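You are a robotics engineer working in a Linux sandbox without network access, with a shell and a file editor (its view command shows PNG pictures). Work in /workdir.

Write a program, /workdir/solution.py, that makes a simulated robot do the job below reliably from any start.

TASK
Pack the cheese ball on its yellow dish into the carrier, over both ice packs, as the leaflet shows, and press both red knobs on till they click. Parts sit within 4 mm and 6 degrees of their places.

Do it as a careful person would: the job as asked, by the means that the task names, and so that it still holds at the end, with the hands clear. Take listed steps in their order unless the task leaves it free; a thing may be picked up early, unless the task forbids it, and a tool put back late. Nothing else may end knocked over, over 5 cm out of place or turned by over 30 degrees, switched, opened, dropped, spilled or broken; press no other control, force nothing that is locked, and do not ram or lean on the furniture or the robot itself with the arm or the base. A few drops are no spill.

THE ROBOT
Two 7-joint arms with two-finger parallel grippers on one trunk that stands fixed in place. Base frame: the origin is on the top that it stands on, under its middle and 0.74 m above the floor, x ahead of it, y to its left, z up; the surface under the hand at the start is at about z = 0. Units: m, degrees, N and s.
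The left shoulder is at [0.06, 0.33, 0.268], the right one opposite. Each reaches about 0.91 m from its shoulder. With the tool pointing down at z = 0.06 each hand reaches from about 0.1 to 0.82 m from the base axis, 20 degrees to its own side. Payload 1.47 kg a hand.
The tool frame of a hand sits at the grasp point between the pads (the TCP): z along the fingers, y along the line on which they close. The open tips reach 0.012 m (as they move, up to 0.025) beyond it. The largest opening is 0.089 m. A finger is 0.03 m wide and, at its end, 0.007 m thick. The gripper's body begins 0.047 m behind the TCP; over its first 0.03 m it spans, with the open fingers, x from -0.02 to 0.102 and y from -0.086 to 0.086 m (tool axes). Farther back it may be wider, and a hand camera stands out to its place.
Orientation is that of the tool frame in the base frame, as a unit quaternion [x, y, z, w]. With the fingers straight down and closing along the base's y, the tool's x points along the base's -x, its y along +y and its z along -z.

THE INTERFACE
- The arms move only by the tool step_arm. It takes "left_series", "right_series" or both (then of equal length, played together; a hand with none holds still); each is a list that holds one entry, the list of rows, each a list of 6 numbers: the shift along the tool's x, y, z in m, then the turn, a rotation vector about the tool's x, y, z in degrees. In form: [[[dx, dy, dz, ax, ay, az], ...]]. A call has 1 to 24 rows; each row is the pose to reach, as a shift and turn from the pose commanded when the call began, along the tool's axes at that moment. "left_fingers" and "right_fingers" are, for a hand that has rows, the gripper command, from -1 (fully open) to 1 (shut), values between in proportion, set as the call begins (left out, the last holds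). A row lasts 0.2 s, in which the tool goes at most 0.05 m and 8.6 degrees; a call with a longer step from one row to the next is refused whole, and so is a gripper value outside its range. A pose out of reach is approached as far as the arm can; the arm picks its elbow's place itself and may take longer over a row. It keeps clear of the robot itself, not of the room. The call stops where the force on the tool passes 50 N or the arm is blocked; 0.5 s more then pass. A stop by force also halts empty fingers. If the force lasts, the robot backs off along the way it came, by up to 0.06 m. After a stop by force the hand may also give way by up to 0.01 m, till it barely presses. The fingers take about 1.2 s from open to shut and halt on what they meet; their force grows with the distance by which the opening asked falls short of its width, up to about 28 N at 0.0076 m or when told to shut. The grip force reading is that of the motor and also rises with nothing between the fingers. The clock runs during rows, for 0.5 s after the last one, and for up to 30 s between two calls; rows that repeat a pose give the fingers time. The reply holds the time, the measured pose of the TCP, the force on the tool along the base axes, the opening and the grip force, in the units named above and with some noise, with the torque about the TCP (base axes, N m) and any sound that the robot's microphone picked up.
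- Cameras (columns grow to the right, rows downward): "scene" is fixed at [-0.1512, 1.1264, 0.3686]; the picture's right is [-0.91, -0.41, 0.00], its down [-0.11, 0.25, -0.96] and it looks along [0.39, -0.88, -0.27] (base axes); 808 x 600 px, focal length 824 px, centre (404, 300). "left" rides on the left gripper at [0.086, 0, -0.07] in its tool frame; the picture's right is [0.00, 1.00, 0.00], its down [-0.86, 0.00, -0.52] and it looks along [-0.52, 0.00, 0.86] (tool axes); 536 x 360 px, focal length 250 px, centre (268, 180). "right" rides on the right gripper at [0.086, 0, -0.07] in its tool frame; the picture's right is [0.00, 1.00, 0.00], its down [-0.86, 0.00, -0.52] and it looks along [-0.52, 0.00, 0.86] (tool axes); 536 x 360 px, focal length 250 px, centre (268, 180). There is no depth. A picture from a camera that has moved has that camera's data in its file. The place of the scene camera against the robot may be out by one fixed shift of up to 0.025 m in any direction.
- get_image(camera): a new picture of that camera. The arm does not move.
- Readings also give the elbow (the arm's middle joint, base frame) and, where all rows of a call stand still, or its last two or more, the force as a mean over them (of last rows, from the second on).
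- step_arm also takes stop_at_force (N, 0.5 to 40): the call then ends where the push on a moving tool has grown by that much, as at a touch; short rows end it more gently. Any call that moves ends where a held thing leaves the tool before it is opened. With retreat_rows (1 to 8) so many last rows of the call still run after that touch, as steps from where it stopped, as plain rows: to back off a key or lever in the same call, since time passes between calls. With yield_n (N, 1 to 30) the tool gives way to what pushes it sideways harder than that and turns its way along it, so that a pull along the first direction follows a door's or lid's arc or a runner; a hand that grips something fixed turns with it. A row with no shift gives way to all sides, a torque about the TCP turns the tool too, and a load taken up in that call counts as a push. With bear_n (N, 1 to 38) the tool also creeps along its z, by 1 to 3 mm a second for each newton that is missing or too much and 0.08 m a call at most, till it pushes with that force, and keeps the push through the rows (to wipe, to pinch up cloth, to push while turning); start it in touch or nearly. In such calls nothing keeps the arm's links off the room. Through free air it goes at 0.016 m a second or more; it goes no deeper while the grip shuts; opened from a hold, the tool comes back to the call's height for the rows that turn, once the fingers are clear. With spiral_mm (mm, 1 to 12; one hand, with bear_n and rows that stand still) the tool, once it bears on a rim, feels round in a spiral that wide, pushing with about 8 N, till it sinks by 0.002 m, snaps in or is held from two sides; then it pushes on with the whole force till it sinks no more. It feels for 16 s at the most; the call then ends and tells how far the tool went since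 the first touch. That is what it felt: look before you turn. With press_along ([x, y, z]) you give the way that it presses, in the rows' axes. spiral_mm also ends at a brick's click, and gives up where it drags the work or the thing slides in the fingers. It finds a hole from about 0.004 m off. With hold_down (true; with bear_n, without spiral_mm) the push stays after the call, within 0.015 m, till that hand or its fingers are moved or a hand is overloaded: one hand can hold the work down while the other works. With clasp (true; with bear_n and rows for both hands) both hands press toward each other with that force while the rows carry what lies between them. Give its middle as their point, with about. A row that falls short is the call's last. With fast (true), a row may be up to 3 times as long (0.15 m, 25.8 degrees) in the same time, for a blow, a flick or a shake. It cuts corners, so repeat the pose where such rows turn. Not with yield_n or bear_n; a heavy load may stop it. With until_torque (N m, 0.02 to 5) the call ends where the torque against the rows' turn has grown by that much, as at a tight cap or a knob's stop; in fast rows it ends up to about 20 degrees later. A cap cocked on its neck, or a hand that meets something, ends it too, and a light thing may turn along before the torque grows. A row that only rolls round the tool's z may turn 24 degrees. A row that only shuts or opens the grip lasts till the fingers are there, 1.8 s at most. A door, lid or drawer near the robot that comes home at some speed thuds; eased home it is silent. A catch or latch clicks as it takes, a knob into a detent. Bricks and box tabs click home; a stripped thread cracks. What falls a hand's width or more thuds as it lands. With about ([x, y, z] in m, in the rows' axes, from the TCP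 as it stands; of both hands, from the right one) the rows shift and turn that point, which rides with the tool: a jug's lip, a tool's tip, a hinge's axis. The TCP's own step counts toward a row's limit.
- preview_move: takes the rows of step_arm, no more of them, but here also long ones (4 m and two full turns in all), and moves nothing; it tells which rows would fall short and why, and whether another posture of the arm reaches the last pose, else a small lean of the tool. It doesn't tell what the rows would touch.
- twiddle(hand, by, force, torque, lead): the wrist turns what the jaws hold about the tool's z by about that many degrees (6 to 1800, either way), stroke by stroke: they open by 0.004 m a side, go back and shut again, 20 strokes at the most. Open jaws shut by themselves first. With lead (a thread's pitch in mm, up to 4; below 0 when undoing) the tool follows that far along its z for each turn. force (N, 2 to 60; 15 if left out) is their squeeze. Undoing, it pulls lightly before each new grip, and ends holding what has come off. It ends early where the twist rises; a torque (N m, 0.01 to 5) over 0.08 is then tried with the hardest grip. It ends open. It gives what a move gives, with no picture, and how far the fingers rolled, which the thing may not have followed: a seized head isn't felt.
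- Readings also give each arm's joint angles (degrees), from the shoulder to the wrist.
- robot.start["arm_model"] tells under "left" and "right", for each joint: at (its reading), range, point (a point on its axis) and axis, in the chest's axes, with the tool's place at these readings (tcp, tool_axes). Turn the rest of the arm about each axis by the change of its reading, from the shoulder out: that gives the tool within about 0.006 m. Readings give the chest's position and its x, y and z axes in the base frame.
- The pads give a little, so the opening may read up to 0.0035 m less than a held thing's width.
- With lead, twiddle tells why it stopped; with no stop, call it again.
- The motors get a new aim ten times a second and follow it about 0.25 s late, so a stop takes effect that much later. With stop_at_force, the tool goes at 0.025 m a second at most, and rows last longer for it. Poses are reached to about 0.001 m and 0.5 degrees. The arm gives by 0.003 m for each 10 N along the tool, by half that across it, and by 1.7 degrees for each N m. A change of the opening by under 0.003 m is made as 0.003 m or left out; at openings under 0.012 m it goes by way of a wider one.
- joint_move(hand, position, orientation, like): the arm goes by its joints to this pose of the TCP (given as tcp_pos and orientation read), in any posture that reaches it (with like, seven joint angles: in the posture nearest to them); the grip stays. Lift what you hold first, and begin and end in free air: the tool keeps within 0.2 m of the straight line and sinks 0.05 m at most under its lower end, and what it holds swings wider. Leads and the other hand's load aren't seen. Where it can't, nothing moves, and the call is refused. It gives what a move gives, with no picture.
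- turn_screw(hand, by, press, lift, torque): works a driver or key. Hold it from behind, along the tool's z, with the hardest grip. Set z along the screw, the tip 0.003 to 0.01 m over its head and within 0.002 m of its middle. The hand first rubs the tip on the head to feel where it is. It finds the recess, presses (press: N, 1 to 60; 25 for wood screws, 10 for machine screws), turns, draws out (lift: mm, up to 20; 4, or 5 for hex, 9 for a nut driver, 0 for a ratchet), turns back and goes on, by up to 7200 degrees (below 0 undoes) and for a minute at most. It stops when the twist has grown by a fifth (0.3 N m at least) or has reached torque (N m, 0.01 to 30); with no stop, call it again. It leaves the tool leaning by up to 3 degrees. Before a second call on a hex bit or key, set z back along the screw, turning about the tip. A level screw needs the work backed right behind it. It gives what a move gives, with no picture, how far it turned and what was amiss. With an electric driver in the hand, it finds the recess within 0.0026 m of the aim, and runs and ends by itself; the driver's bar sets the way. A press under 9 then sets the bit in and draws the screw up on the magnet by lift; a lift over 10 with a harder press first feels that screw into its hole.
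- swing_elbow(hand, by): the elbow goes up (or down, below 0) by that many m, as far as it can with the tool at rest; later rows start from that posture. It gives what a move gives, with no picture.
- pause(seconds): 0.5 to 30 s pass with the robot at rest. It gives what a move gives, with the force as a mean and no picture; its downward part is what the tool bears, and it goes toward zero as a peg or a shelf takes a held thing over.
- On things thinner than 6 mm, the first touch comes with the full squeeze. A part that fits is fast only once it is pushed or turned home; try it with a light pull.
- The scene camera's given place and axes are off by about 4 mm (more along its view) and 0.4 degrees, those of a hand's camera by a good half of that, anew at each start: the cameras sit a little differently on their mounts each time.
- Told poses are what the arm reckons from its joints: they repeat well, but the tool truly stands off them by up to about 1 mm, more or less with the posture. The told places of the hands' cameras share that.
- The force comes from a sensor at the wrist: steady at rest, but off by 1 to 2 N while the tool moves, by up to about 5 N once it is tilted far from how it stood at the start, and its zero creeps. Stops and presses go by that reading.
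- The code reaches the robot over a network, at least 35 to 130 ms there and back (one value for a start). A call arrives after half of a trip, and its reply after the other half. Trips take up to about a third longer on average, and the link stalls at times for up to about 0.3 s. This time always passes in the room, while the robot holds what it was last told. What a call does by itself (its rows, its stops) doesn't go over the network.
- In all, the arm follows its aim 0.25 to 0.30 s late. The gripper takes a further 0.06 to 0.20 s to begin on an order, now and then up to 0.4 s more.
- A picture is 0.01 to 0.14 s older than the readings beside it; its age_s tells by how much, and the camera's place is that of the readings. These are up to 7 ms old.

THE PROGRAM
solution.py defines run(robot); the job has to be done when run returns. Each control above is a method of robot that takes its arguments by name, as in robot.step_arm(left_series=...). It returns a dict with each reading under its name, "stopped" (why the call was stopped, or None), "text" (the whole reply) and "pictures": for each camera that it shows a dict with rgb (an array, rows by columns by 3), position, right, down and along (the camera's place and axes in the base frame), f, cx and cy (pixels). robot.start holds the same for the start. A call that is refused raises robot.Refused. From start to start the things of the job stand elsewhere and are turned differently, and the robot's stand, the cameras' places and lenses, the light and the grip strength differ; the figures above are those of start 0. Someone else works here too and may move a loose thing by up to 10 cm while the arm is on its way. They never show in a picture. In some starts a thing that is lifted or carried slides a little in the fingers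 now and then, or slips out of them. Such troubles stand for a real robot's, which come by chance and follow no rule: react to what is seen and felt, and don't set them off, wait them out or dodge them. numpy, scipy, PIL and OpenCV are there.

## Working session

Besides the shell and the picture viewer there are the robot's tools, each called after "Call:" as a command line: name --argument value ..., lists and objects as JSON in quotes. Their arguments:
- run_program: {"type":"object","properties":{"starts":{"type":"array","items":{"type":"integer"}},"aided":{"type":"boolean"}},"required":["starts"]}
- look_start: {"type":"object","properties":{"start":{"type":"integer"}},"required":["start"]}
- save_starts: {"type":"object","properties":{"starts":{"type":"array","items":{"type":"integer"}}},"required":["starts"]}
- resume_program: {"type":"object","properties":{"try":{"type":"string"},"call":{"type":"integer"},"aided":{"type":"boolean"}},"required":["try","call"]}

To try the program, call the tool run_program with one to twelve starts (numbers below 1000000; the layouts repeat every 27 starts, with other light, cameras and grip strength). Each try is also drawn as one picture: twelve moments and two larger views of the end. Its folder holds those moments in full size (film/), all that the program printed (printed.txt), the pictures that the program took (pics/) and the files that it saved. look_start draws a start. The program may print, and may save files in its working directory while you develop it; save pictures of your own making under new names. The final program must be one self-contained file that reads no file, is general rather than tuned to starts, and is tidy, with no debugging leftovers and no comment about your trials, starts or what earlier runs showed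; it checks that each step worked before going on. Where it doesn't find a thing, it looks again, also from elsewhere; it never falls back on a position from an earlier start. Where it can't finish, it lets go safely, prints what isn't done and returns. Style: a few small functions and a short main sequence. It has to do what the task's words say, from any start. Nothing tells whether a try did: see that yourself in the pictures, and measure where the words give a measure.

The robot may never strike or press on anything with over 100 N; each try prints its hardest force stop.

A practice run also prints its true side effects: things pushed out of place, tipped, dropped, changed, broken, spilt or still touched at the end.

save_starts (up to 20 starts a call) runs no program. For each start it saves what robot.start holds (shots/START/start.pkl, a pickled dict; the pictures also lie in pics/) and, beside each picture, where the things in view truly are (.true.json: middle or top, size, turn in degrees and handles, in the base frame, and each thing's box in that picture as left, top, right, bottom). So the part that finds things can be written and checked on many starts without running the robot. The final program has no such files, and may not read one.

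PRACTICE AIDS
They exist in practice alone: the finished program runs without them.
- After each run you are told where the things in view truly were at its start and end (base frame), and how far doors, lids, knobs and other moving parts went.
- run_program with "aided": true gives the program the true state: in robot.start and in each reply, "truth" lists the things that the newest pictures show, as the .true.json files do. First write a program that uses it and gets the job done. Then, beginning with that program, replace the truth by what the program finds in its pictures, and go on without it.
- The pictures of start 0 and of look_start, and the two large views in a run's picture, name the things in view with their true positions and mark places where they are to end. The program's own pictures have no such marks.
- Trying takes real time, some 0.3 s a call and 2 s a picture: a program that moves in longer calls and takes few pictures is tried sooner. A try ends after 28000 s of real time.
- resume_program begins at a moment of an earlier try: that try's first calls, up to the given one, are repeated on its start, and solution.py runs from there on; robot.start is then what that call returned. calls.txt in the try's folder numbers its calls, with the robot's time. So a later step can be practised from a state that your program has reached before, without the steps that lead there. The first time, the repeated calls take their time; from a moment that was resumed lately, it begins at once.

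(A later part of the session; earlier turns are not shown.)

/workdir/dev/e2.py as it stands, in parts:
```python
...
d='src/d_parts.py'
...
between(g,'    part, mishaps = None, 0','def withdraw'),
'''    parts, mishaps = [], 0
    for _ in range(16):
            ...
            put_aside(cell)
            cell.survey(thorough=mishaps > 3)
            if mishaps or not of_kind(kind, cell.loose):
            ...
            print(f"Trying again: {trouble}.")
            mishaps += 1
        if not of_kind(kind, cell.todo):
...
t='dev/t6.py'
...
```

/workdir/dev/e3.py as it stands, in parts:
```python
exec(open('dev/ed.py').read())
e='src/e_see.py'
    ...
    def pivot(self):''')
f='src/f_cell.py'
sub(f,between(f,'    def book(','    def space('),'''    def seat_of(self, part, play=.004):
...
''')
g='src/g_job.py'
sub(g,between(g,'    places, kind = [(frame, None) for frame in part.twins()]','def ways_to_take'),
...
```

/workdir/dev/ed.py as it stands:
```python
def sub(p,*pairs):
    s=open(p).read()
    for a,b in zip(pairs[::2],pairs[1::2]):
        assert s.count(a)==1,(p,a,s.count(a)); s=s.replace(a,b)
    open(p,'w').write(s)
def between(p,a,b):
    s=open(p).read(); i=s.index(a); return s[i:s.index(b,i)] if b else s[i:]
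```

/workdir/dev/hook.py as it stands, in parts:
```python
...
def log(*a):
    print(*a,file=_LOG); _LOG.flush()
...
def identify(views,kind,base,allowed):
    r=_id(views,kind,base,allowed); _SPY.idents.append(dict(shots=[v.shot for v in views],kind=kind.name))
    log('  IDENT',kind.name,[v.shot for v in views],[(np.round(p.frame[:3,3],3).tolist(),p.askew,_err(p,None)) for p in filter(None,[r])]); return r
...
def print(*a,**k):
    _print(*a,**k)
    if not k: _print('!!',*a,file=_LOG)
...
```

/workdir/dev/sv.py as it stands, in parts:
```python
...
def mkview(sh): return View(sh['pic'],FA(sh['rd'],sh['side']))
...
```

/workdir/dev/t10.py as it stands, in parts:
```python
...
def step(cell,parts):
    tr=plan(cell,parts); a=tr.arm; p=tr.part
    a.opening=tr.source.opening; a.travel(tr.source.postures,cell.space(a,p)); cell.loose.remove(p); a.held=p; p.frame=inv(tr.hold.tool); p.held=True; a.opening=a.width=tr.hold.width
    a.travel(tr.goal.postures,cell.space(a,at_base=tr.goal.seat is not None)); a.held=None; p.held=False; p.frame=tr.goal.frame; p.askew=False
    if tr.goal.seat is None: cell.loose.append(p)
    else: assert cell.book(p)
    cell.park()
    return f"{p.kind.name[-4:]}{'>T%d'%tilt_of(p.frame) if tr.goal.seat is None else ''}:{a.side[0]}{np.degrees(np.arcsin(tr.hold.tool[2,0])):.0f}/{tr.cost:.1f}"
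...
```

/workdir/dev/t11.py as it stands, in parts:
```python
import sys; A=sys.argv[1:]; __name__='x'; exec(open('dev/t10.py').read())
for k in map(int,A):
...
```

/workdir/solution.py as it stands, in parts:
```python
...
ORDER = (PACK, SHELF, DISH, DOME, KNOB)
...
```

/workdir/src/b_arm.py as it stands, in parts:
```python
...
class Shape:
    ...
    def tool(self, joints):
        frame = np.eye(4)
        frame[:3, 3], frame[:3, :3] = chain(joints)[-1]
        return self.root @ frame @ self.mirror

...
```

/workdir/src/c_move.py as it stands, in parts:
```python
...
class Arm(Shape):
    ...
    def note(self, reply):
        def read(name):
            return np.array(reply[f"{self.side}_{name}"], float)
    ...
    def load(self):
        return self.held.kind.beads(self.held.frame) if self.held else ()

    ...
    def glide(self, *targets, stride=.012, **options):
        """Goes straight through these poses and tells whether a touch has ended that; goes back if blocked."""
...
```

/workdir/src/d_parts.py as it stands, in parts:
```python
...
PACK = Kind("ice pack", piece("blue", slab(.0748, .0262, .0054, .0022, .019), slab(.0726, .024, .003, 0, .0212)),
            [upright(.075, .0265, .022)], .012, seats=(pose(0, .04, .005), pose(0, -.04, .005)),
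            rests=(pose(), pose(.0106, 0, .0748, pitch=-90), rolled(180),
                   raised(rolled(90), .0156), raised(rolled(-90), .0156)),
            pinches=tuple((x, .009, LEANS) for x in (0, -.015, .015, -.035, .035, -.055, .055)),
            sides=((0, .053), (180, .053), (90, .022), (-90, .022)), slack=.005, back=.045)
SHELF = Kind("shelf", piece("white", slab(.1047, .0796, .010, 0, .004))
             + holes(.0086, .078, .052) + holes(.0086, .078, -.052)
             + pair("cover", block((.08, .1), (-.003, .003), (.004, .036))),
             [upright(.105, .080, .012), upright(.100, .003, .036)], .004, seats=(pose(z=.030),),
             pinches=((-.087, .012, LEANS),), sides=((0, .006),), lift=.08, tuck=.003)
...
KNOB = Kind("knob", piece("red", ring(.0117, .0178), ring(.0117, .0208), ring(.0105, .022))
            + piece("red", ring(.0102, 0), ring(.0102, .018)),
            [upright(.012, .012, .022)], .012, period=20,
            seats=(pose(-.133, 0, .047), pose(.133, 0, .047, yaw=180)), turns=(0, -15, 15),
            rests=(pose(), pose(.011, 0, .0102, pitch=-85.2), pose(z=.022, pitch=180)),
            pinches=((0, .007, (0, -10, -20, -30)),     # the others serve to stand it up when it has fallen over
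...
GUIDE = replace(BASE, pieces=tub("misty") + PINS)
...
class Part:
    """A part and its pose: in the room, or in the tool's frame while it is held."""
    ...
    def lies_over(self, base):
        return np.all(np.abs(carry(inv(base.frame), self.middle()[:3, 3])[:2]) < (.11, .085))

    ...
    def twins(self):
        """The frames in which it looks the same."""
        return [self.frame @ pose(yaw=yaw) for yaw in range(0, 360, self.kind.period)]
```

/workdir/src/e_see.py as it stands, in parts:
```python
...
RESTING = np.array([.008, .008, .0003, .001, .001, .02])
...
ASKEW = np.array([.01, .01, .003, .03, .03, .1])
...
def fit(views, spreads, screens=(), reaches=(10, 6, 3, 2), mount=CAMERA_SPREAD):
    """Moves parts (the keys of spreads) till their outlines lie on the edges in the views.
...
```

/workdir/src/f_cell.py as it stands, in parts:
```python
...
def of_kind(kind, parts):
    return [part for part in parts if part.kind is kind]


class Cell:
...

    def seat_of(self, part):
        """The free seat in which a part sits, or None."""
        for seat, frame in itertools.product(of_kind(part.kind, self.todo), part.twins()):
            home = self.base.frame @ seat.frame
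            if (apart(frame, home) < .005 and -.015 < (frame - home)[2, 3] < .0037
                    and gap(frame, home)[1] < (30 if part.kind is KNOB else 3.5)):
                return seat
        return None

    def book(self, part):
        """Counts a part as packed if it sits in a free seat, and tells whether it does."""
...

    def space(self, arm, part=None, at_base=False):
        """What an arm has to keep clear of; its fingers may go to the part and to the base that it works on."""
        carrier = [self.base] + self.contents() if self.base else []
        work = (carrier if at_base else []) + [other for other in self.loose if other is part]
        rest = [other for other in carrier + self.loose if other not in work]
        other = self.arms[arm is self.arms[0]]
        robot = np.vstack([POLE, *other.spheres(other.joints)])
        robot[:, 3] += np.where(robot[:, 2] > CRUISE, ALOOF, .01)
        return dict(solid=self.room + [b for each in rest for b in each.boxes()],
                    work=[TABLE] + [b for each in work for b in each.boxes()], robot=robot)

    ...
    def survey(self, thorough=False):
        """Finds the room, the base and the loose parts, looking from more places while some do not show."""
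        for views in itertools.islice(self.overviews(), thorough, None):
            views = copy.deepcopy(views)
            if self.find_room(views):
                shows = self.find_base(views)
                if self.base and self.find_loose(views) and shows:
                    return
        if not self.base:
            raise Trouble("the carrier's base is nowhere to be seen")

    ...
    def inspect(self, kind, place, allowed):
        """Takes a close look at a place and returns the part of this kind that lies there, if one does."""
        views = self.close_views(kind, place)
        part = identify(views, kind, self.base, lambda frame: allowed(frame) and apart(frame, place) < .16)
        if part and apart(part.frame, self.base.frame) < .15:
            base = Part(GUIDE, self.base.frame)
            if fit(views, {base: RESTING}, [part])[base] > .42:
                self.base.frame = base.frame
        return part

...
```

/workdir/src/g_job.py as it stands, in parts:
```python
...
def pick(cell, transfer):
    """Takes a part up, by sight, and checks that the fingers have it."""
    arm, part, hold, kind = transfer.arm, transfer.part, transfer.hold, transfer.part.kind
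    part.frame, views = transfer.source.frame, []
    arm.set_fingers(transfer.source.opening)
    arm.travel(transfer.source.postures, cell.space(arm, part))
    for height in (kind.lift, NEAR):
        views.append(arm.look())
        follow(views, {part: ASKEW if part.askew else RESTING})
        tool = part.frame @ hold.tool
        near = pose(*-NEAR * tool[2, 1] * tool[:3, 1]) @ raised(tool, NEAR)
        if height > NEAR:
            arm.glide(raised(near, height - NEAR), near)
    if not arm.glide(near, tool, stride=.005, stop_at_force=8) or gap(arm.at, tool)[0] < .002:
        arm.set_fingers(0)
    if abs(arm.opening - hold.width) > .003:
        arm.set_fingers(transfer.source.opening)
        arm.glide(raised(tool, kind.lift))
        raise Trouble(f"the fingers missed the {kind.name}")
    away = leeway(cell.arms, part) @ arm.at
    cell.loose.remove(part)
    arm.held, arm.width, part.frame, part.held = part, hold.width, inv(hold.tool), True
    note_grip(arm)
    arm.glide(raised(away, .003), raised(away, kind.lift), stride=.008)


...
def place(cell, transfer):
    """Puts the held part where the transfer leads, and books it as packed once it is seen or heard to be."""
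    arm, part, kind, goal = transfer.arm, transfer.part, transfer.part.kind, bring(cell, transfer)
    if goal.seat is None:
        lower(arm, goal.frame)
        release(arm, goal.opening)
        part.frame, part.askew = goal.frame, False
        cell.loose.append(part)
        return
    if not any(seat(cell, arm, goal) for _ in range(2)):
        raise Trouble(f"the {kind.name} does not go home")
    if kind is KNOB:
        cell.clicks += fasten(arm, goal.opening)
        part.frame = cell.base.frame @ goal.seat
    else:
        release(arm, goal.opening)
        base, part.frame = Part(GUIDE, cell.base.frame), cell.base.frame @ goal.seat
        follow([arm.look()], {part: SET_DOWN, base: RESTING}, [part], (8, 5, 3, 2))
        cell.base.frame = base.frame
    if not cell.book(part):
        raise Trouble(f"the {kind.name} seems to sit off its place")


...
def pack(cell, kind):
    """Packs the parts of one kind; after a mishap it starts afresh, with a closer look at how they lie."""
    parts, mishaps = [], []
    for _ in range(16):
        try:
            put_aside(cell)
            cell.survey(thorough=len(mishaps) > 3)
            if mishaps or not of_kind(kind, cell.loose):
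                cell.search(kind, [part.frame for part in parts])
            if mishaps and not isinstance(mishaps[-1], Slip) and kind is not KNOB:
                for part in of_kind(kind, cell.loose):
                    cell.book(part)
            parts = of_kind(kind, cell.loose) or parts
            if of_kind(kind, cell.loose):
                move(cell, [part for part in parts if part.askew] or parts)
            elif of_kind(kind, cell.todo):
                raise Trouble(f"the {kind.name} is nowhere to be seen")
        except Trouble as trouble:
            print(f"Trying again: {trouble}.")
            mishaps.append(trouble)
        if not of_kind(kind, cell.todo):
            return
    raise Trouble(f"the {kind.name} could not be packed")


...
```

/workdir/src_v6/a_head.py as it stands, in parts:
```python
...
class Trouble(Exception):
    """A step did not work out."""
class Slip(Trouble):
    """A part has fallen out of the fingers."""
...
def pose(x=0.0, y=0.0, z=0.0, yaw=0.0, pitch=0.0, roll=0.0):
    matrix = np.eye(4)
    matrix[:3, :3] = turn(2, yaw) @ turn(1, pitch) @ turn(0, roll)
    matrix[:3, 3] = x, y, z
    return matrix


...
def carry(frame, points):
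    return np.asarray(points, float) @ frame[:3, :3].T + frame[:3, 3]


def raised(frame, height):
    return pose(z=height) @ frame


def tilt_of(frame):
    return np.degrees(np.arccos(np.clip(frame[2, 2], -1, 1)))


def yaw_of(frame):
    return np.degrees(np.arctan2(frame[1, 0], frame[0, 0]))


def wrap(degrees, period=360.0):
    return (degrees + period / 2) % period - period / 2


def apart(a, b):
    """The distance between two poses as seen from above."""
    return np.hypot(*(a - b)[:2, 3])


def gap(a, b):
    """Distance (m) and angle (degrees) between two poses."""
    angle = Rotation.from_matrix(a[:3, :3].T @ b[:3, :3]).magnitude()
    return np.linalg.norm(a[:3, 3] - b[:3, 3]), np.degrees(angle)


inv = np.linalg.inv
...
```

```bash
cd /workdir && cat > /tmp/q.py <<'E'
exec(open('dev/sv.py').read())
NM={'ice pack':'ice pack','shelf':'carrier shelf','dish':'cheese ball dish','dome':'carrier dome'}
for run,kind,sh in (('028_start239',PACK,(29,30,31)),('028_start239',PACK,(43,44,45)),('028_start242',PACK,(21,22,23)),('028_start242',PACK,(38,39,40)),('027_start239',PACK,(45,46,47)),('027_start242',SHELF,(42,43,44)),('027_start247',PACK,(30,31,32))):
    S,F=pickle.load(open(f'runs/{run}/shots.pkl','rb')); V=[]
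    for i in sh:
        S[i]['pic']['rgb']=cv2.imdecode(S[i]['pic']['rgb'],1); V.append(mkview(S[i]))
    T=S[sh[0]]['truth']; tb=[t for t in T if t['name']=='carrier base'][0]; B=pose(*tb['centre'][:2],0,tb['yaw']); c=V[0].tool
    tp=min((t for t in T if t['name']==NM[kind.name]),key=lambda t:np.linalg.norm(np.array(t['centre'][:2])-np.mean([v.tool[:2,3] for v in V],0)))
    base=Part(GUIDE,pose(.002,-.002)@B); part=identify(V,kind,base,lambda f:apart(f,pose(*tp['centre']))<.03); mid=(0,0,.011 if kind is PACK else .018)
    print(run,'true',1000*carry(inv(B),tp['centre']),tp.get('tilt'),wrap(tp['yaw']-tb['yaw'],180),part.askew)
    b2=Part(GUIDE,base.frame); s=fit(V,{b2:RESTING},[part]); r=inv(b2.frame)@part.frame; print('   separate',(1000*carry(r,mid)).round(1),round(tilt_of(r),1),round(wrap(yaw_of(r),180),1),round(s[b2],2))
    s=fit(V,{part:ASKEW,base:RESTING},[part]); r=inv(base.frame)@part.frame; print('   joint   ',(1000*carry(r,mid)).round(1),round(tilt_of(r),1),round(wrap(yaw_of(r),180),1),np.round(list(s.values()),2))
E
python /tmp/q.py
```

```text
028_start239 true [-4.077 38.786 20.   ] 3 1.0 True
   separate [-4.3 39.1 18.2] 2.8 0.2 0.91
   joint    [-4.3 39.1 19. ] 2.8 0.1 [0.91 0.9 ]
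028_start239 true [-4.077 38.786 20.   ] 3 1.0 True
   separate [-4.2 39.2 18.3] 2.6 0.2 0.9
   joint    [-4.1 39.2 19.2] 2.6 0.2 [0.93 0.9 ]
028_start242 true [-1.081 40.433 16.   ] 0 1.0 True
   separate [-0.7 40.6 16.6] 1.7 0.2 0.9
   joint    [-0.7 40.4 15.4] 0.6 0.0 [0.81 0.9 ]
028_start242 true [-1.081 40.433 16.   ] 0 1.0 True
   separate [-0.7 40.5 16.5] 1.0 0.2 0.9
   joint    [-0.7 40.4 15.4] 0.2 0.1 [0.8 0.9]
027_start239 true [-20.983  37.009  23.   ] 0 -3.0 True
   separate [-20.6  36.9  22. ] 0.6 -3.5 0.91
   joint    [-20.5  36.9  22.8] 0.5 -3.5 [0.89 0.91]
027_start242 true [-2.107 -0.749 54.   ] 3 1.0 True
   separate [-1.6 -0.4 54.9] 3.2 0.2 0.84
   joint    [-1.3 -0.5 53.8] 3.2 0.1 [0.97 0.85]
027_start247 true [ 27.76  -35.346  34.   ] 14 -14.0 True
   separate [ 26.8 -36.1  35.6] 14.6 -14.5 0.83
   joint    [ 26.9 -36.1  34. ] 14.5 -14.4 [0.96 0.83]
```

```bash
cd /workdir && grep -h -B2 -A2 "LOWER ice pack" runs/027_start24[3-6]/log.txt | grep "step\|LOWER" | cut -c1-135 | head -32; cat > /tmp/q.py <<'E'
exec(open('dev/sv.py').read())
import glob,re
out=[]
for f in sorted(glob.glob('runs/02[2-7]*/log.txt')):
    L=open(f).read().split('\n'); S=None
    for i,l in enumerate(L):
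        if 'LOWER ice pack' in l and '>T' not in l:
            m=re.match(r'(\d+) [\d.]+ step (.) (\[.*?\]) F (\[.*?\])',L[i-1]); S=S or pickle.load(open(f.replace('log.txt','shots.pkl'),'rb'))[0]
            sh=[s for s in S if s['n']<int(m[1])][-1]; tb=[t for t in sh['truth'] or () if t['name']=='carrier base']
            if not tb: continue
            B=pose(*tb[0]['centre'][:2],0,tb[0]['yaw']); p=carry(inv(B),eval(m[3])); F=B[:3,:3].T@eval(m[4])
            if abs(p[1])<.06 and abs(p[0])<.1: out.append((round(1000*abs(p[1]),1),round(F[1]*np.sign(p[1]),1),float(l.split()[-1])))
print([tuple(map(float,o)) for o in sorted(out)])
E
python /tmp/q.py
```

```text
42 67.3 step r [0.3532, 0.1562, 0.0391] F [0.2, -0.3, 1.2] M [-0.03, -0.02, -0.02] w 0.0528 27.3 {'stop_at_force': 5} ['stopped in row 
  LOWER ice pack above -0.7
43 68.7 step r [0.3533, 0.1554, 0.039] F [0.4, -1.3, 0.0] M [-0.02, 0.09, -0.01] w 0.0573 0.1 {'right_fingers': -0.303} 
44 72.3 step r [0.3958, 0.1416, 0.0982] F [0.6, 0.2, -0.4] M [-0.02, 0.1, 0.01] w 0.0576 0.1  
88 137.7 step l [0.3262, 0.0816, 0.0357] F [0.1, 0.1, -2.0] M [-0.02, 0.02, 0.0] w 0.0531 27.9 {'stop_at_force': 5} ['stopped in row 19
  LOWER ice pack above -0.4
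89 138.9 step l [0.3264, 0.082, 0.0355] F [0.6, 1.9, -0.8] M [0.01, -0.02, 0.01] w 0.0579 0.1 {'left_fingers': -0.303} 
90 142.5 step l [0.369, 0.0688, 0.0958] F [-0.2, 0.1, -0.1] M [-0.01, -0.02, 0.0] w 0.0585 0.0  
56 89.5 step r [0.4423, 0.0643, 0.0373] F [-0.1, 0.4, -1.8] M [-0.05, -0.01, 0.0] w 0.0528 27.3 {'stop_at_force': 5} ['stopped in row 2
  LOWER ice pack above -0.5
57 90.7 step r [0.4422, 0.0645, 0.0373] F [-1.1, 0.9, -0.3] M [-0.05, -0.01, 0.02] w 0.0584 0.0 {'right_fingers': -0.303} 
58 94.3 step r [0.4482, 0.109, 0.0964] F [-0.2, 0.4, 0.0] M [-0.04, -0.03, 0.0] w 0.0584 0.1  
116 183.2 step l [0.3637, 0.0654, 0.0407] F [-0.8, 0.5, -1.7] M [-0.07, -0.12, -0.03] w 0.0528 26.9 {'stop_at_force': 5} ['stopped in r
  LOWER ice pack above 0.3
117 184.5 step l [0.3637, 0.0654, 0.0407] F [-0.8, 0.2, 0.1] M [-0.04, -0.12, -0.03] w 0.0576 0.0 {'left_fingers': -0.303} 
118 188.1 step l [0.3697, 0.1074, 0.1] F [-0.6, 0.2, -0.2] M [-0.02, -0.09, -0.01] w 0.0576 0.2  
43 69.5 step r [0.2855, -0.0982, 0.0367] F [0.0, -0.3, -1.2] M [0.1, -0.05, 0.01] w 0.0532 27.1 {'stop_at_force': 5} ['stopped in row 1
  LOWER ice pack above -0.4
44 70.7 step r [0.2851, -0.0985, 0.0366] F [0.1, -1.3, -0.4] M [0.02, 0.01, 0.0] w 0.0584 0.0 {'right_fingers': -0.303} 
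45 74.3 step r [0.3299, -0.0912, 0.0967] F [0.1, -0.1, -0.3] M [0.01, 0.01, 0.0] w 0.0584 0.1  
95 164.8 step l [0.3547, -0.1664, 0.0403] F [0.4, -0.1, -0.2] M [0.04, -0.11, 0.01] w 0.0532 27.8 {'stop_at_force': 5} ['stopped in row
  LOWER ice pack above -0.5
96 166.1 step l [0.3545, -0.1661, 0.0401] F [-0.5, 1.6, -0.3] M [0.0, 0.05, -0.02] w 0.0572 0.1 {'left_fingers': -0.303} 
97 169.7 step l [0.313, -0.1729, 0.1004] F [0.1, 0.1, -0.3] M [-0.01, 0.03, 0.02] w 0.0576 0.0  
42 64.8 step l [0.443, -0.2081, 0.0365] F [-0.1, 0.0, 0.2] M [-0.11, -0.02, 0.01] w 0.0528 27.9 {'stop_at_force': 5} ['stopped in row 2
  LOWER ice pack above -0.9
43 66.0 step l [0.4428, -0.2073, 0.0366] F [0.1, 0.1, 0.3] M [-0.03, 0.01, 0.0] w 0.0584 0.0 {'left_fingers': -0.303} 
44 69.6 step l [0.4499, -0.1631, 0.0963] F [0.0, -0.1, 0.3] M [0.01, 0.0, 0.0] w 0.0584 0.0  
89 135.6 step r [0.3673, -0.1939, 0.0367] F [0.2, 0.0, -1.6] M [-0.01, 0.05, 0.01] w 0.0528 27.2 {'stop_at_force': 5} ['stopped in row 
  LOWER ice pack above 0.2
90 136.7 step r [0.368, -0.1939, 0.0369] F [2.1, 0.6, -0.1] M [-0.06, -0.01, -0.02] w 0.058 0.2 {'right_fingers': -0.303} 
91 140.3 step r [0.3603, -0.2387, 0.0961] F [0.2, 0.5, 0.2] M [-0.08, 0.04, 0.01] w 0.0584 0.1  
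[(38.0, 0.0, -0.4), (38.1, 0.0, -0.3), (38.2, -0.1, -0.7), (38.4, 0.1, -0.5), (38.5, -0.3, -0.4), (38.5, -0.2, -1.5), (38.6, -0.1, -0.4), (38.7, 0.4, -0.6), (38.7, 0.6, 0.3), (39.0, -0.1, -0.3), (39.0, -0.1, -0.0), (39.0, 0.1, -1.0), (39.1, -0.1, -1.1), (39.1, -0.1, -0.7), (39.1, 0.1, -0.8), (39.3, -0.4, -0.2), (39.3, -0.0, -0.2), (39.3, 0.7, -0.8), (39.4, -0.2, -0.2), (39.5, -0.3, -0.4), (39.5, 0.3, -0.4), (39.6, -0.2, -0.9), (39.6, -0.0, -1.0), (39.6, 0.1, -0.9), (39.7, -0.6, -0.5), (39.7, -0.2, -0.3), (39.7, -0.0, 0.3), (39.8, 0.0, -0.3), (39.8, 0.2, -0.9), (39.9, -0.1, -0.5), (39.9, 0.0, -0.6), (39.9, 0.5, -1.0), (40.0, -0.7, -0.8), (40.0, -0.2, 0.2), (40.0, -0.0, -0.6), (40.0, 0.2, -0.6), (40.0, 0.2, 2.2), (40.0, 0.5, -0.4), (40.0, 0.8, -0.8), (40.1, -0.1, -0.9), (40.1, -0.0, -0.4), (40.1, 0.2, -0.3), (40.1, 0.4, -0.3), (40.2, 0.1, -0.7), (40.3, -0.8, -0.7), (40.3, -0.6, -1.0), (40.3, -0.1, -2.0), (40.3, 0.0, -0.2), (40.3, 0.1, -0.8), (40.3, 0.5, -1.7), (40.4, -0.2, -0.5), (40.4, -0.2, 0.1), (40.4, 0.0, -0.5), (40.4, 0.1, -0.4), (40.5, 0.0, -0.8), (40.5, 0.1, -0.8), (40.5, 0.3, -0.5), (40.5, 0.9, 0.3), (40.5, 1.9, -0.6), (40.7, -0.5, -0.2), (40.7, -0.3, -1.3), (40.7, -0.2, -0.7), (40.7, 0.1, -0.4), (40.7, 0.1, -0.2), (40.7, 0.5, -0.4), (40.8, -0.3, -0.7), (40.8, -0.1, -0.4), (40.8, 0.0, -1.1), (41.0, 0.1, 0.1), (41.1, -0.0, -0.7), (41.1, 0.4, -1.0), (41.2, 0.4, -0.9), (41.4, -0.2, -0.2), (41.9, 0.2, -0.5)]
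```

```bash
cd /workdir && cat > /tmp/e5.py <<'E'
exec(open('dev/ed.py').read())
sub('src/f_cell.py',
between('src/f_cell.py','    def seat_of(','    def space('),
'''    def book(self, part, slack=1.0):
        """Counts a part as packed if it sits in a free seat, and tells whether it does."""
        for seat, frame in itertools.product(of_kind(part.kind, self.todo), part.twins()):
            home = self.base.frame @ seat.frame
            if max(apart(frame, home) / .003, (frame - home)[2, 3] / .0022, gap(frame, home)[1] / 2) < slack:
                self.todo.remove(seat)
                self.packed.append(seat)
                self.loose = [other for other in self.loose if other is not part]
                return True
        return False

''',
'''        if part and apart(part.frame, self.base.frame) < .15:
            base = Part(GUIDE, self.base.frame)
            if fit(views, {base: RESTING}, [part])[base] > .42:
''','''        if part and part.askew and apart(part.frame, self.base.frame) < .15:
            base = Part(GUIDE, self.base.frame)
            if fit(views, {part: ASKEW, base: RESTING}, [part])[base] > .42:
''')
sub('src/g_job.py',
'''        tool = part.frame @ hold.tool
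        near =''','''        tool = part.frame @ hold.tool
        if part.lies_over(cell.base):       # the outer finger has to pass the base's wall
            tool = pose(*.05 * (cell.base.frame - part.frame)[:2, 3]) @ tool
        near =''',
'''        part.frame = cell.base.frame @ goal.seat
    else:''','''        part.frame = cell.base.frame @ goal.seat
    else:''',
'''    if not cell.book(part):''','''    if not cell.book(part, slack=3 if kind is KNOB else 1.7):''',
'''            if mishaps and not isinstance(mishaps[-1], Slip) and kind is not KNOB:
                for part in of_kind(kind, cell.loose):
                    cell.book(part)
''','''                for part in of_kind(kind, cell.loose):
                    if part.askew and kind is not KNOB:
                        cell.book(part)
''')
sub('dev/t10.py','assert cell.book(p)','assert cell.book(p,3)')
E
python /tmp/e5.py; grep -n "Slip\|seat_of\|mishaps" src/*.py dev/drop.py; cat dev/drop.py
```

```text
src/a_head.py:17:class Slip(Trouble):
src/c_move.py:61:            raise Slip(f"the {self.let_go(self.width).kind.name} slipped out of the fingers")
src/g_job.py:330:    parts, mishaps = [], []
src/g_job.py:334:            cell.survey(thorough=len(mishaps) > 3)
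src/g_job.py:335:            if mishaps or not of_kind(kind, cell.loose):
src/g_job.py:347:            mishaps.append(trouble)

# ---- dev: self-made drops
_RG=np.random.default_rng(); _LEFT=dict(_DROPS); _due=[None]
_pick=pick
def pick(cell,t):
    _pick(cell,t); k=t.part.kind.name; _due[0]=None
    if _LEFT.get(k,0)>0 and t.goal.seat is not None and _RG.random()<.8: _due[0]=int(_RG.integers(1,6))
def _drop(arm):
    k=arm.held.kind; _LEFT[k.name]-=1; _due[0]=None; log('  DROP',k.name,arm.at[:3,3])
    a=_RG.uniform(0,6.28); m=_RG.uniform(10,45) if k is KNOB else _RG.uniform(0,8); row=np.r_[0,0,0,m*np.cos(a),m*np.sin(a),0]
    if arm.at[2,3]>.16: arm.step(np.linspace(0*row,row,8)[1:])
    o={f'{arm.side}_series':[np.zeros((2,6)).tolist()]}
    arm.robot.step_arm(**o,**{f'{arm.side}_fingers':-1.0}); arm.note(arm.robot.step_arm(**o,**{f'{arm.side}_fingers':1.0}))
_tt=Arm.turn_to
def _tt2(self,j,splits=2):
    r=_tt(self,j,splits)
    if self.held and _due[0]:
        _due[0]-=1
        if _due[0]==0: _drop(self)
    return r
Arm.turn_to=_tt2
_seat=seat
def seat(cell,arm,goal):
    if _due[0]: _drop(arm)
    return _seat(cell,arm,goal)
```

```bash
cd /workdir && cat > /tmp/e6.py <<'E'
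exec(open('dev/ed.py').read())
sub('src/a_head.py','''class Slip(Trouble):
    """A part has fallen out of the fingers."""


''','')
sub('src/c_move.py','raise Slip(','raise Trouble(')
sub('src/f_cell.py','if part and part.askew and apart(','if part and apart(','{part: ASKEW, base: RESTING}','{part: ASKEW if part.askew else RESTING, base: RESTING}')
sub('src/g_job.py','parts, mishaps = [], []','parts, mishaps = [], 0','len(mishaps) > 3','mishaps > 3','mishaps.append(trouble)','mishaps += 1')
E
python /tmp/e6.py; cat > dev/drop2.py <<'E'

# ---- dev: self-made drops over the seat
_RG=np.random.default_rng(); _LEFT=dict(_DROPS)
_seat=seat
def seat(cell,arm,goal):
    k=arm.held.kind
    if _LEFT.get(k.name,0)>0 and _RG.random()<.85:
        _LEFT[k.name]-=1; near=raised(cell.base.frame@goal.seat@inv(arm.held.frame),k.lift); s=_RG.uniform(0,1)
        arm.glide(pose(*s*(near-arm.at)[:3,3])@arm.at); log('  DROP',k.name,round(s,2))
        o={f'{arm.side}_series':[np.zeros((2,6)).tolist()]}
        arm.robot.step_arm(**o,**{f'{arm.side}_fingers':1-2*(arm.width+.012)/.089}); arm.note(arm.robot.step_arm(**o,**{f'{arm.side}_fingers':1.0}))
    return _seat(cell,arm,goal)
ORDER_=ORDER
_pack=pack
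def pack(cell,kind):
    if ORDER.index(kind)<=_UPTO: _pack(cell,kind)
E
bash dev/mk.sh dev; echo "_DROPS={'ice pack':3}; _UPTO=0" >> solution.py; cat dev/drop2.py >> solution.py
```

```text
1585 solution.py
```

Call:
run_program --starts '[251,253,256,259]' --aided true

```text
start 251: the program ran to its end; ended at 1105 s after 530 calls; force stops 0; side effects: none; picture: runs/029_start251/film.png
truly, at the start (base frame, m): carrier base middle [0.409, -0.052, 0.031], turned -87.0 degrees; ice pack middle [0.159, 0.028, 0.011], turned 163.0 degrees; ice pack middle [0.189, 0.176, 0.011], turned -96.0 degrees; carrier shelf middle [0.419, -0.396, 0.018], turned -91.0 degrees; carrier dome middle [0.471, 0.309, 0.068], turned -177.0 degrees; locking knob middle [0.442, -0.567, 0.011], turned 120.0 degrees; locking knob middle [0.256, -0.241, 0.011], turned -53.0 degrees; leaflet middle [0.643, -0.094, 0.133], turned -90.0 degrees
truly, at the end (base frame, m): carrier base middle [0.409, -0.052, 0.031], turned -86.0 degrees; ice pack middle [0.37, -0.054, 0.016], turned 94.0 degrees; ice pack middle [0.448, -0.05, 0.016], turned 94.0 degrees; carrier shelf middle [0.419, -0.396, 0.018], turned -91.0 degrees; cheese ball dish middle [0.151, -0.545, 0.047], turned 9.0 degrees; carrier dome middle [0.471, 0.309, 0.068], turned -177.0 degrees; locking knob middle [0.442, -0.567, 0.011], turned 120.0 degrees; locking knob middle [0.256, -0.241, 0.011], turned -53.0 degrees
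truly, parts that move: microwave start button slides from 0 (shut) to 2 (open) mm: -0 at the start, -0 to -0 on the way, -0 at the end
Trying again: the ice pack slipped out of the fingers.
Trying again: the ice pack slipped out of the fingers.
Trying again: the ice pack slipped out of the fingers.
Trying again: the ice pack is not where it was.
The carrier is packed; a knob has not clicked.

start 253: the program ran to its end; ended at 2506 s after 1172 calls; force stops 0; side effects: none; picture: runs/029_start253/film.png
truly, at the start (base frame, m): carrier base middle [0.418, -0.185, 0.031], turned -86.0 degrees; ice pack middle [0.17, -0.022, 0.011], turned -3.0 degrees; ice pack middle [0.239, 0.114, 0.011], turned -92.0 degrees; carrier shelf middle [0.505, -0.542, 0.018], turned -76.0 degrees; cheese ball dish middle [0.263, -0.453, 0.047], turned -16.0 degrees; carrier dome middle [0.529, 0.206, 0.068], turned -15.0 degrees; locking knob middle [0.13, -0.573, 0.011], turned 86.0 degrees; locking knob middle [0.402, -0.724, 0.011], turned -160.0 degrees; leaflet middle [0.641, -0.175, 0.133], turned -89.0 degrees
truly, at the end (base frame, m): carrier base middle [0.418, -0.185, 0.031], turned -85.0 degrees; ice pack middle [0.378, -0.188, 0.016], turned 95.0 degrees; ice pack middle [0.458, -0.182, 0.016], turned -84.0 degrees; carrier shelf middle [0.505, -0.542, 0.018], turned -76.0 degrees; cheese ball dish middle [0.263, -0.453, 0.047], turned -16.0 degrees; carrier dome middle [0.529, 0.206, 0.068], turned -15.0 degrees; locking knob middle [0.13, -0.573, 0.011], turned 86.0 degrees; locking knob middle [0.402, -0.724, 0.011], turned -160.0 degrees; microwave time dial middle [0.291, 0.532, 0.327], turned to 0.0 degrees (shut 0.0, open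 330.0); microwave start button middle [0.3, 0.51, 0.219], slid to -0.0 (shut 0.0, open 0.002)
truly, parts that move: microwave time dial turns from 0 (shut) to 330 (open) degrees: 0 at the start, 0 to 0 on the way, 0 at the end; microwave start button slides from 0 (shut) to 2 (open) mm: -0 at the start, -0 to -0 on the way, -0 at the end
Trying again: the ice pack slipped out of the fingers.
Trying again: the fingers missed the ice pack.
Trying again: the fingers missed the ice pack.
Trying again: the fingers missed the ice pack.
Trying again: the fingers missed the ice pack.
Trying again: the fingers missed the ice pack.
Trying again: the fingers missed the ice pack.
Trying again: the fingers missed the ice pack.
Trying again: the fingers missed the ice pack.
Trying again: the ice pack slipped out of the fingers.
Trying again: the ice pack slipped out of the fingers.
The carrier is packed; a knob has not clicked.

start 256: the program ran to its end; ended at 890 s after 450 calls; force stops 0; side effects: none; picture: runs/029_start256/film.png
truly, at the start (base frame, m): carrier base middle [0.325, -0.144, 0.031], turned 1.0 degrees; ice pack middle [0.268, 0.117, 0.011], turned -93.0 degrees; ice pack middle [0.144, 0.158, 0.011], turned 47.0 degrees; carrier shelf middle [0.452, -0.513, 0.018], turned 102.0 degrees; cheese ball dish middle [0.205, -0.368, 0.047], turned 92.0 degrees; carrier dome middle [0.424, 0.273, 0.068], turned -80.0 degrees; locking knob middle [0.197, -0.533, 0.011], turned -90.0 degrees; locking knob middle [0.148, -0.485, 0.011], turned -57.0 degrees; leaflet middle [0.623, -0.119, 0.133], turned -92.0 degrees
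truly, at the end (base frame, m): carrier base middle [0.326, -0.145, 0.031], turned 1.0 degrees; ice pack middle [0.328, -0.186, 0.016], turned -178.0 degrees; ice pack middle [0.325, -0.106, 0.016], turned -179.0 degrees; carrier shelf middle [0.452, -0.513, 0.018], turned 102.0 degrees; cheese ball dish middle [0.205, -0.368, 0.047], turned 92.0 degrees; carrier dome middle [0.424, 0.273, 0.068], turned -80.0 degrees; locking knob middle [0.197, -0.533, 0.011], turned -90.0 degrees; locking knob middle [0.148, -0.485, 0.011], turned -57.0 degrees
truly, parts that move: microwave stop button slides from 0 (shut) to 2 (open) mm: -0 at the start, -0 to -0 on the way, -0 at the end
Trying again: the ice pack slipped out of the fingers.
Trying again: the ice pack slipped out of the fingers.
Trying again: the ice pack slipped out of the fingers.
The carrier is packed; a knob has not clicked.

start 259: the program ran to its end; ended at 1722 s after 848 calls; force stops 0; side effects: none; picture: runs/029_start259/film.png
truly, at the start (base frame, m): carrier base middle [0.367, 0.048, 0.031], turned -92.0 degrees; ice pack middle [0.225, 0.225, 0.011], turned 84.0 degrees; ice pack middle [0.16, 0.507, 0.011], turned 61.0 degrees; carrier shelf middle [0.508, -0.25, 0.018], turned 20.0 degrees; cheese ball dish middle [0.249, -0.381, 0.047], turned -79.0 degrees; carrier dome middle [0.389, 0.381, 0.068], turned -86.0 degrees; locking knob middle [0.291, -0.267, 0.011], turned 166.0 degrees; locking knob middle [0.282, -0.149, 0.011], turned -79.0 degrees; leaflet middle [0.635, 0.109, 0.133], turned -87.0 degrees
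truly, at the end (base frame, m): carrier base middle [0.364, 0.048, 0.031], turned -92.0 degrees; ice pack middle [0.405, 0.048, 0.016], turned -92.0 degrees; ice pack middle [0.324, 0.049, 0.016], turned 88.0 degrees; carrier shelf middle [0.508, -0.25, 0.018], turned 20.0 degrees; cheese ball dish middle [0.249, -0.381, 0.047], turned -79.0 degrees; carrier dome middle [0.389, 0.381, 0.068], turned -86.0 degrees; locking knob middle [0.291, -0.267, 0.011], turned 166.0 degrees; locking knob middle [0.282, -0.149, 0.011], turned -79.0 degrees
Trying again: the ice pack slipped out of the fingers.
Trying again: the ice pack slipped out of the fingers.
Trying again: the fingers missed the ice pack.
Trying again: the ice pack is not where it was.
Trying again: the ice pack slipped out of the fingers.
Trying again: the fingers missed the ice pack.
Trying again: the fingers missed the ice pack.
Trying again: the fingers missed the ice pack.
The carrier is packed; a knob has not clicked.
```

```bash
cd /workdir; for s in 253 259; do echo "--- $s"; grep -v "join\|get_image\|SURVEY" runs/029_start$s/log.txt | awk '/DROP|IDENT|=====|!!|LOWER/{print substr($0,1,150)} /FIT.*ice pack share/{f=$0} /stop_at_force.: 8} \[.stopped/{print substr(f,1,150); print substr($0,1,110)}' | uniq | head -64; done
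```

```text
--- 253
===== ice pack right cost 0.09 lean 0 x -0.0 w 0.053 goal tilt 0 open 0.075 
  DROP ice pack 0.61
!! Trying again: the ice pack slipped out of the fingers.
  IDENT ice pack [17, 18, 19] [([0.17, -0.022, 0.0], False, 'err [0.2 0.3 0.1] yaw -0.5 tilt 0.0/0')]
  IDENT ice pack [20, 21, 22] [([0.46, -0.198, 0.011], True, 'err [-0.1  0.7  2.2] yaw -0.5 tilt 2.7/3')]
===== ice pack right cost 5.01 lean 0 x -0.0 w 0.053 goal tilt 0 open 0.057999999999999996 
  FIT5 ice pack share 0.99 moved [-0.  -0.2  0.2] [-0.1 -0.1  0. ] err [-0.9  1.2  1.9] yaw -0.6 tilt 3.2/3
138 279.9 step r [0.4578, -0.1955, 0.0557] F [-0.7, -0.4, 0.4] M [0.04, -0.09, -0.01] w 0.0576 0.0 {'stop_at_f
!! Trying again: the fingers missed the ice pack.
  IDENT ice pack [34, 35, 36] [([0.17, -0.022, 0.0], False, 'err [0.3 0.2 0.1] yaw -0.5 tilt 0.0/0')]
  IDENT ice pack [37, 38, 39] [([0.46, -0.198, 0.012], True, 'err [-0.   1.   2.7] yaw -0.6 tilt 3.2/3')]
===== ice pack right cost 5.06 lean 0 x -0.0 w 0.053 goal tilt 0 open 0.057999999999999996 
  FIT8 ice pack share 0.54 moved [-0.  -0.   0.3] [-0.1 -0.1 -0. ] err [0.1 0.6 2.9] yaw -0.4 tilt 2.9/3
239 503.3 step r [0.4588, -0.1957, 0.0561] F [-0.6, -0.1, 0.4] M [-0.03, -0.06, -0.02] w 0.0576 0.1 {'stop_at_
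!! Trying again: the fingers missed the ice pack.
  IDENT ice pack [51, 52, 53] [([0.17, -0.022, 0.0], False, 'err [-0.   0.3  0.1] yaw -0.5 tilt 0.0/0')]
  IDENT ice pack [54, 55, 56] [([0.46, -0.198, 0.011], True, 'err [-0.2  0.9  2. ] yaw -0.6 tilt 3.0/3')]
===== ice pack right cost 5.05 lean 0 x -0.0 w 0.053 goal tilt 0 open 0.057999999999999996 
  FIT11 ice pack share 0.56 moved [ 0.1 -0.   0.3] [-0.3  0.1 -0. ] err [0.2 0.3 3.2] yaw -0.4 tilt 3.1/3
340 729.9 step r [0.4589, -0.1956, 0.0558] F [-0.3, 0.4, 0.6] M [-0.03, -0.04, 0.0] w 0.0576 0.1 {'stop_at_for
!! Trying again: the fingers missed the ice pack.
  IDENT ice pack [68, 69, 70] [([0.17, -0.022, 0.0], False, 'err [0.  0.3 0.1] yaw -0.6 tilt 0.0/0')]
  IDENT ice pack [71, 72, 73] [([0.459, -0.198, 0.011], True, 'err [-0.3  0.9  2.1] yaw -0.6 tilt 3.1/3')]
===== ice pack right cost 5.08 lean 0 x -0.0 w 0.053 goal tilt 0 open 0.057999999999999996 
  FIT14 ice pack share 0.99 moved [-0.   0.1  0.2] [ 0.3 -0.   0. ] err [-0.5  1.3  2. ] yaw -0.6 tilt 3.0/3
441 953.6 step r [0.4576, -0.1952, 0.0559] F [0.0, 0.6, -0.3] M [-0.08, 0.0, 0.0] w 0.0576 0.0 {'stop_at_force
!! Trying again: the fingers missed the ice pack.
  IDENT ice pack [85, 86, 87] [([0.17, -0.022, 0.0], False, 'err [-0.1  0.2  0.1] yaw -0.5 tilt 0.0/0')]
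  IDENT ice pack [88, 89, 90] [([0.46, -0.198, 0.012], True, 'err [0.  0.8 2.6] yaw -0.5 tilt 3.4/3')]
===== ice pack right cost 5.08 lean 0 x -0.0 w 0.053 goal tilt 0 open 0.057999999999999996 
  FIT17 ice pack share 0.56 moved [-0.1  0.   0.4] [-0.3  0.1 -0. ] err [0.2 0.3 3.1] yaw -0.4 tilt 2.9/3
542 1175.7 step r [0.4586, -0.1957, 0.0559] F [-0.3, 0.6, -0.1] M [-0.1, -0.05, -0.01] w 0.0576 0.7 {'stop_at_
!! Trying again: the fingers missed the ice pack.
  IDENT ice pack [102, 103, 104] [([0.17, -0.022, 0.0], False, 'err [-0.1  0.3  0.1] yaw -0.5 tilt 0.0/0')]
  IDENT ice pack [105, 106, 107] [([0.46, -0.197, 0.011], True, 'err [-0.4  0.1  2.2] yaw -0.6 tilt 2.9/3')]
===== ice pack right cost 5.03 lean 0 x -0.0 w 0.053 goal tilt 0 open 0.057999999999999996 
  FIT20 ice pack share 0.97 moved [-0.  -0.1  0.1] [0.1 0.  0. ] err [-0.7  0.4  1.9] yaw -0.6 tilt 3.2/3
643 1396.2 step r [0.458, -0.1953, 0.0558] F [-0.1, 1.0, -0.6] M [-0.13, -0.03, -0.01] w 0.0576 0.9 {'stop_at_
!! Trying again: the fingers missed the ice pack.
  IDENT ice pack [119, 120, 121] [([0.17, -0.022, 0.0], False, 'err [0.1 0.1 0.1] yaw -0.5 tilt 0.0/0')]
  IDENT ice pack [122, 123, 124] [([0.46, -0.198, 0.011], True, 'err [ 0.1 -0.1  2.3] yaw -0.6 tilt 3.1/3')]
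===== ice pack right cost 5.06 lean 0 x -0.0 w 0.053 goal tilt 0 open 0.057999999999999996 
  FIT23 ice pack share 0.56 moved [-0.1  0.   0.3] [-0.1 -0.1  0. ] err [ 0.3 -0.6  2.9] yaw -0.3 tilt 2.8/3
744 1620.6 step r [0.4592, -0.1955, 0.056] F [-0.1, 0.9, -0.4] M [-0.12, -0.04, -0.01] w 0.0576 0.2 {'stop_at_
!! Trying again: the fingers missed the ice pack.
  IDENT ice pack [136, 137, 138] [([0.17, -0.022, 0.0], False, 'err [-0.   0.4  0.1] yaw -0.5 tilt 0.0/0')]
  IDENT ice pack [139, 140, 141] [([0.46, -0.198, 0.011], True, 'err [-0.3  0.   2.2] yaw -0.6 tilt 3.1/3')]
===== ice pack right cost 5.07 lean 0 x -0.0 w 0.053 goal tilt 0 open 0.057999999999999996 
  FIT26 ice pack share 0.99 moved [-0.  -0.1  0.3] [ 0.2 -0.1  0. ] err [-0.7  0.3  2.2] yaw -0.7 tilt 3.2/3
845 1846.5 step r [0.4589, -0.1944, 0.0495] F [-2.1, 0.7, 0.2] M [-0.12, -0.05, -0.02] w 0.0571 0.0 {'stop_at_
!! Trying again: the fingers missed the ice pack.
  IDENT ice pack [153, 154, 155] [([0.17, -0.022, 0.0], False, 'err [0.1 0.3 0.1] yaw -0.5 tilt 0.0/0')]
  IDENT ice pack [156, 157, 158] [([0.461, -0.197, 0.012], True, 'err [-0.2  0.4  2.5] yaw -0.6 tilt 3.2/3')]
===== ice pack right cost 5.05 lean 0 x -0.0 w 0.053 goal tilt 0 open 0.057999999999999996 
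  DROP ice pack 0.92
!! Trying again: the ice pack slipped out of the fingers.
  IDENT ice pack [172, 173, 174] [([0.17, -0.022, 0.0], False, 'err [0.1 0.5 0.1] yaw -0.5 tilt 0.0/0')]
  IDENT ice pack [175, 176, 177] [([0.459, -0.182, 0.008], True, 'err [-0.4 -0.1  2.5] yaw -0.5 tilt 1.0/0')]
===== ice pack right cost 0.11 lean 0 x -0.0 w 0.053 goal tilt 0 open 0.075 
  DROP ice pack 0.18
!! Trying again: the ice pack slipped out of the fingers.
  IDENT ice pack [191, 192, 193] [([0.379, -0.222, 0.027], True, 'err [0.  0.3 2.5] yaw 0.4 tilt 14.6/15')]
===== ice pack right cost 2.96 lean 10 x 0.059 w 0.053 goal tilt 0 open 0.075 
  LOWER ice pack above 1.4
--- 259
===== ice pack right cost 0.11 lean 0 x -0.0 w 0.053 goal tilt 0 open 0.075 
  DROP ice pack 0.59
!! Trying again: the ice pack slipped out of the fingers.
  IDENT ice pack [17, 18, 19] [([0.16, 0.507, -0.0], False, 'err [-0.2  0.1 -0.1] yaw 0.6 tilt 0.0/0')]
  IDENT ice pack [20, 21, 22] [([0.404, 0.064, 0.007], True, 'err [ 0.2  0.1 -2.4] yaw 0.5 tilt 2.9/3')]
===== ice pack right cost 5.1 lean 0 x -0.0 w 0.053 goal tilt 0 open 0.057999999999999996 
  DROP ice pack 0.87
!! Trying again: the ice pack slipped out of the fingers.
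  IDENT ice pack [36, 37, 38] [([0.16, 0.507, -0.0], False, 'err [ 0.1  0.1 -0.1] yaw 0.6 tilt 0.0/0')]
  IDENT ice pack [39, 40, 41] [([0.407, 0.047, 0.004], True, 'err [ 0.5  0.2 -1.1] yaw -0.1 tilt 3.7/0')]
===== ice pack left cost 5.23 lean 0 x -0.0 w 0.053 goal tilt 0 open 0.057999999999999996 
  FIT8 ice pack share 0.72 moved [-0.1 -0.2 -0.1] [-1.  0. -0.] err [ 1.9  2.4 -1. ] yaw -0.1 tilt 1.2/0
271 570.8 step l [0.4089, 0.049, 0.0564] F [0.6, 0.4, 0.7] M [-0.01, 0.01, 0.02] w 0.0581 0.1 {'stop_at_force'
!! Trying again: the fingers missed the ice pack.
  IDENT ice pack [53, 54, 55] [([0.16, 0.507, -0.0], False, 'err [ 0.   0.2 -0.1] yaw 0.7 tilt 0.0/0')]
  IDENT ice pack [56, 57, 58] [([0.407, 0.047, 0.003], True, 'err [ 0.2  0.1 -2. ] yaw -0.0 tilt 1.9/0')]
===== ice pack left cost 0.98 lean -10 x -0.004 w 0.053 goal tilt 0 open 0.075 
!! Trying again: the ice pack is not where it was.
  IDENT ice pack [67, 68, 69] [([0.234, 0.554, -0.0], False, 'err [ 0.2  0.1 -0.1] yaw -0.2 tilt 0.0/0')]
===== ice pack left cost 0.53 lean 0 x -0.0 w 0.053 goal tilt 0 open 0.075 
  DROP ice pack 0.5
!! Trying again: the ice pack slipped out of the fingers.
  IDENT ice pack [83, 84, 85] [([0.326, 0.069, 0.007], True, 'err [ 0.2 -0.1 -2.3] yaw -0.3 tilt 3.3/3')]
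===== ice pack left cost 5.07 lean 0 x -0.0 w 0.053 goal tilt 0 open 0.057999999999999996 
  FIT16 ice pack share 0.93 moved [-0.1  0.  -0. ] [-0.   0.1 -0. ] err [ 2.   2.6 -1.4] yaw -0.2 tilt 3.3/3
545 1091.4 step l [0.33, 0.0676, 0.0517] F [-0.4, 0.0, 0.3] M [-0.01, 0.01, 0.01] w 0.0581 0.6 {'stop_at_force
!! Trying again: the fingers missed the ice pack.
  IDENT ice pack [97, 98, 99] [([0.327, 0.068, 0.007], True, 'err [ 0.2  0.4 -2.1] yaw 0.5 tilt 3.3/3')]
===== ice pack left cost 5.09 lean 0 x -0.0 w 0.053 goal tilt 0 open 0.057999999999999996 
  FIT19 ice pack share 0.93 moved [-0.   0.2  0. ] [ 0.1 -0.1  0. ] err [ 2.   2.8 -1.3] yaw 0.5 tilt 3.3/3
638 1289.3 step l [0.3317, 0.0668, 0.0518] F [-0.9, 0.4, 3.0] M [-0.07, 0.12, 0.0] w 0.0581 1.0 {'stop_at_forc
!! Trying again: the fingers missed the ice pack.
  IDENT ice pack [111, 112, 113] [([0.327, 0.067, 0.007], True, 'err [-0.5 -0.6 -2.2] yaw 0.2 tilt 3.3/3')]
===== ice pack left cost 5.08 lean 0 x -0.0 w 0.053 goal tilt 0 open 0.057999999999999996 
  FIT22 ice pack share 0.92 moved [-0.   0.1 -0. ] [ 0.  0. -0.] err [ 1.6  2.  -1.4] yaw 0.1 tilt 3.2/3
731 1487.0 step l [0.3316, 0.0669, 0.0517] F [-0.9, 0.2, 0.7] M [-0.04, 0.0, 0.0] w 0.0581 0.7 {'stop_at_force
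!! Trying again: the fingers missed the ice pack.
  IDENT ice pack [125, 126, 127] [([0.329, 0.065, 0.007], True, 'err [-0.  -0.2 -2. ] yaw -0.1 tilt 3.4/3')]
===== ice pack left cost 5.08 lean 0 x -0.0 w 0.053 goal tilt 0 open 0.057999999999999996 
  LOWER ice pack above -0.5
!! The carrier is packed; a knob has not clicked.
```

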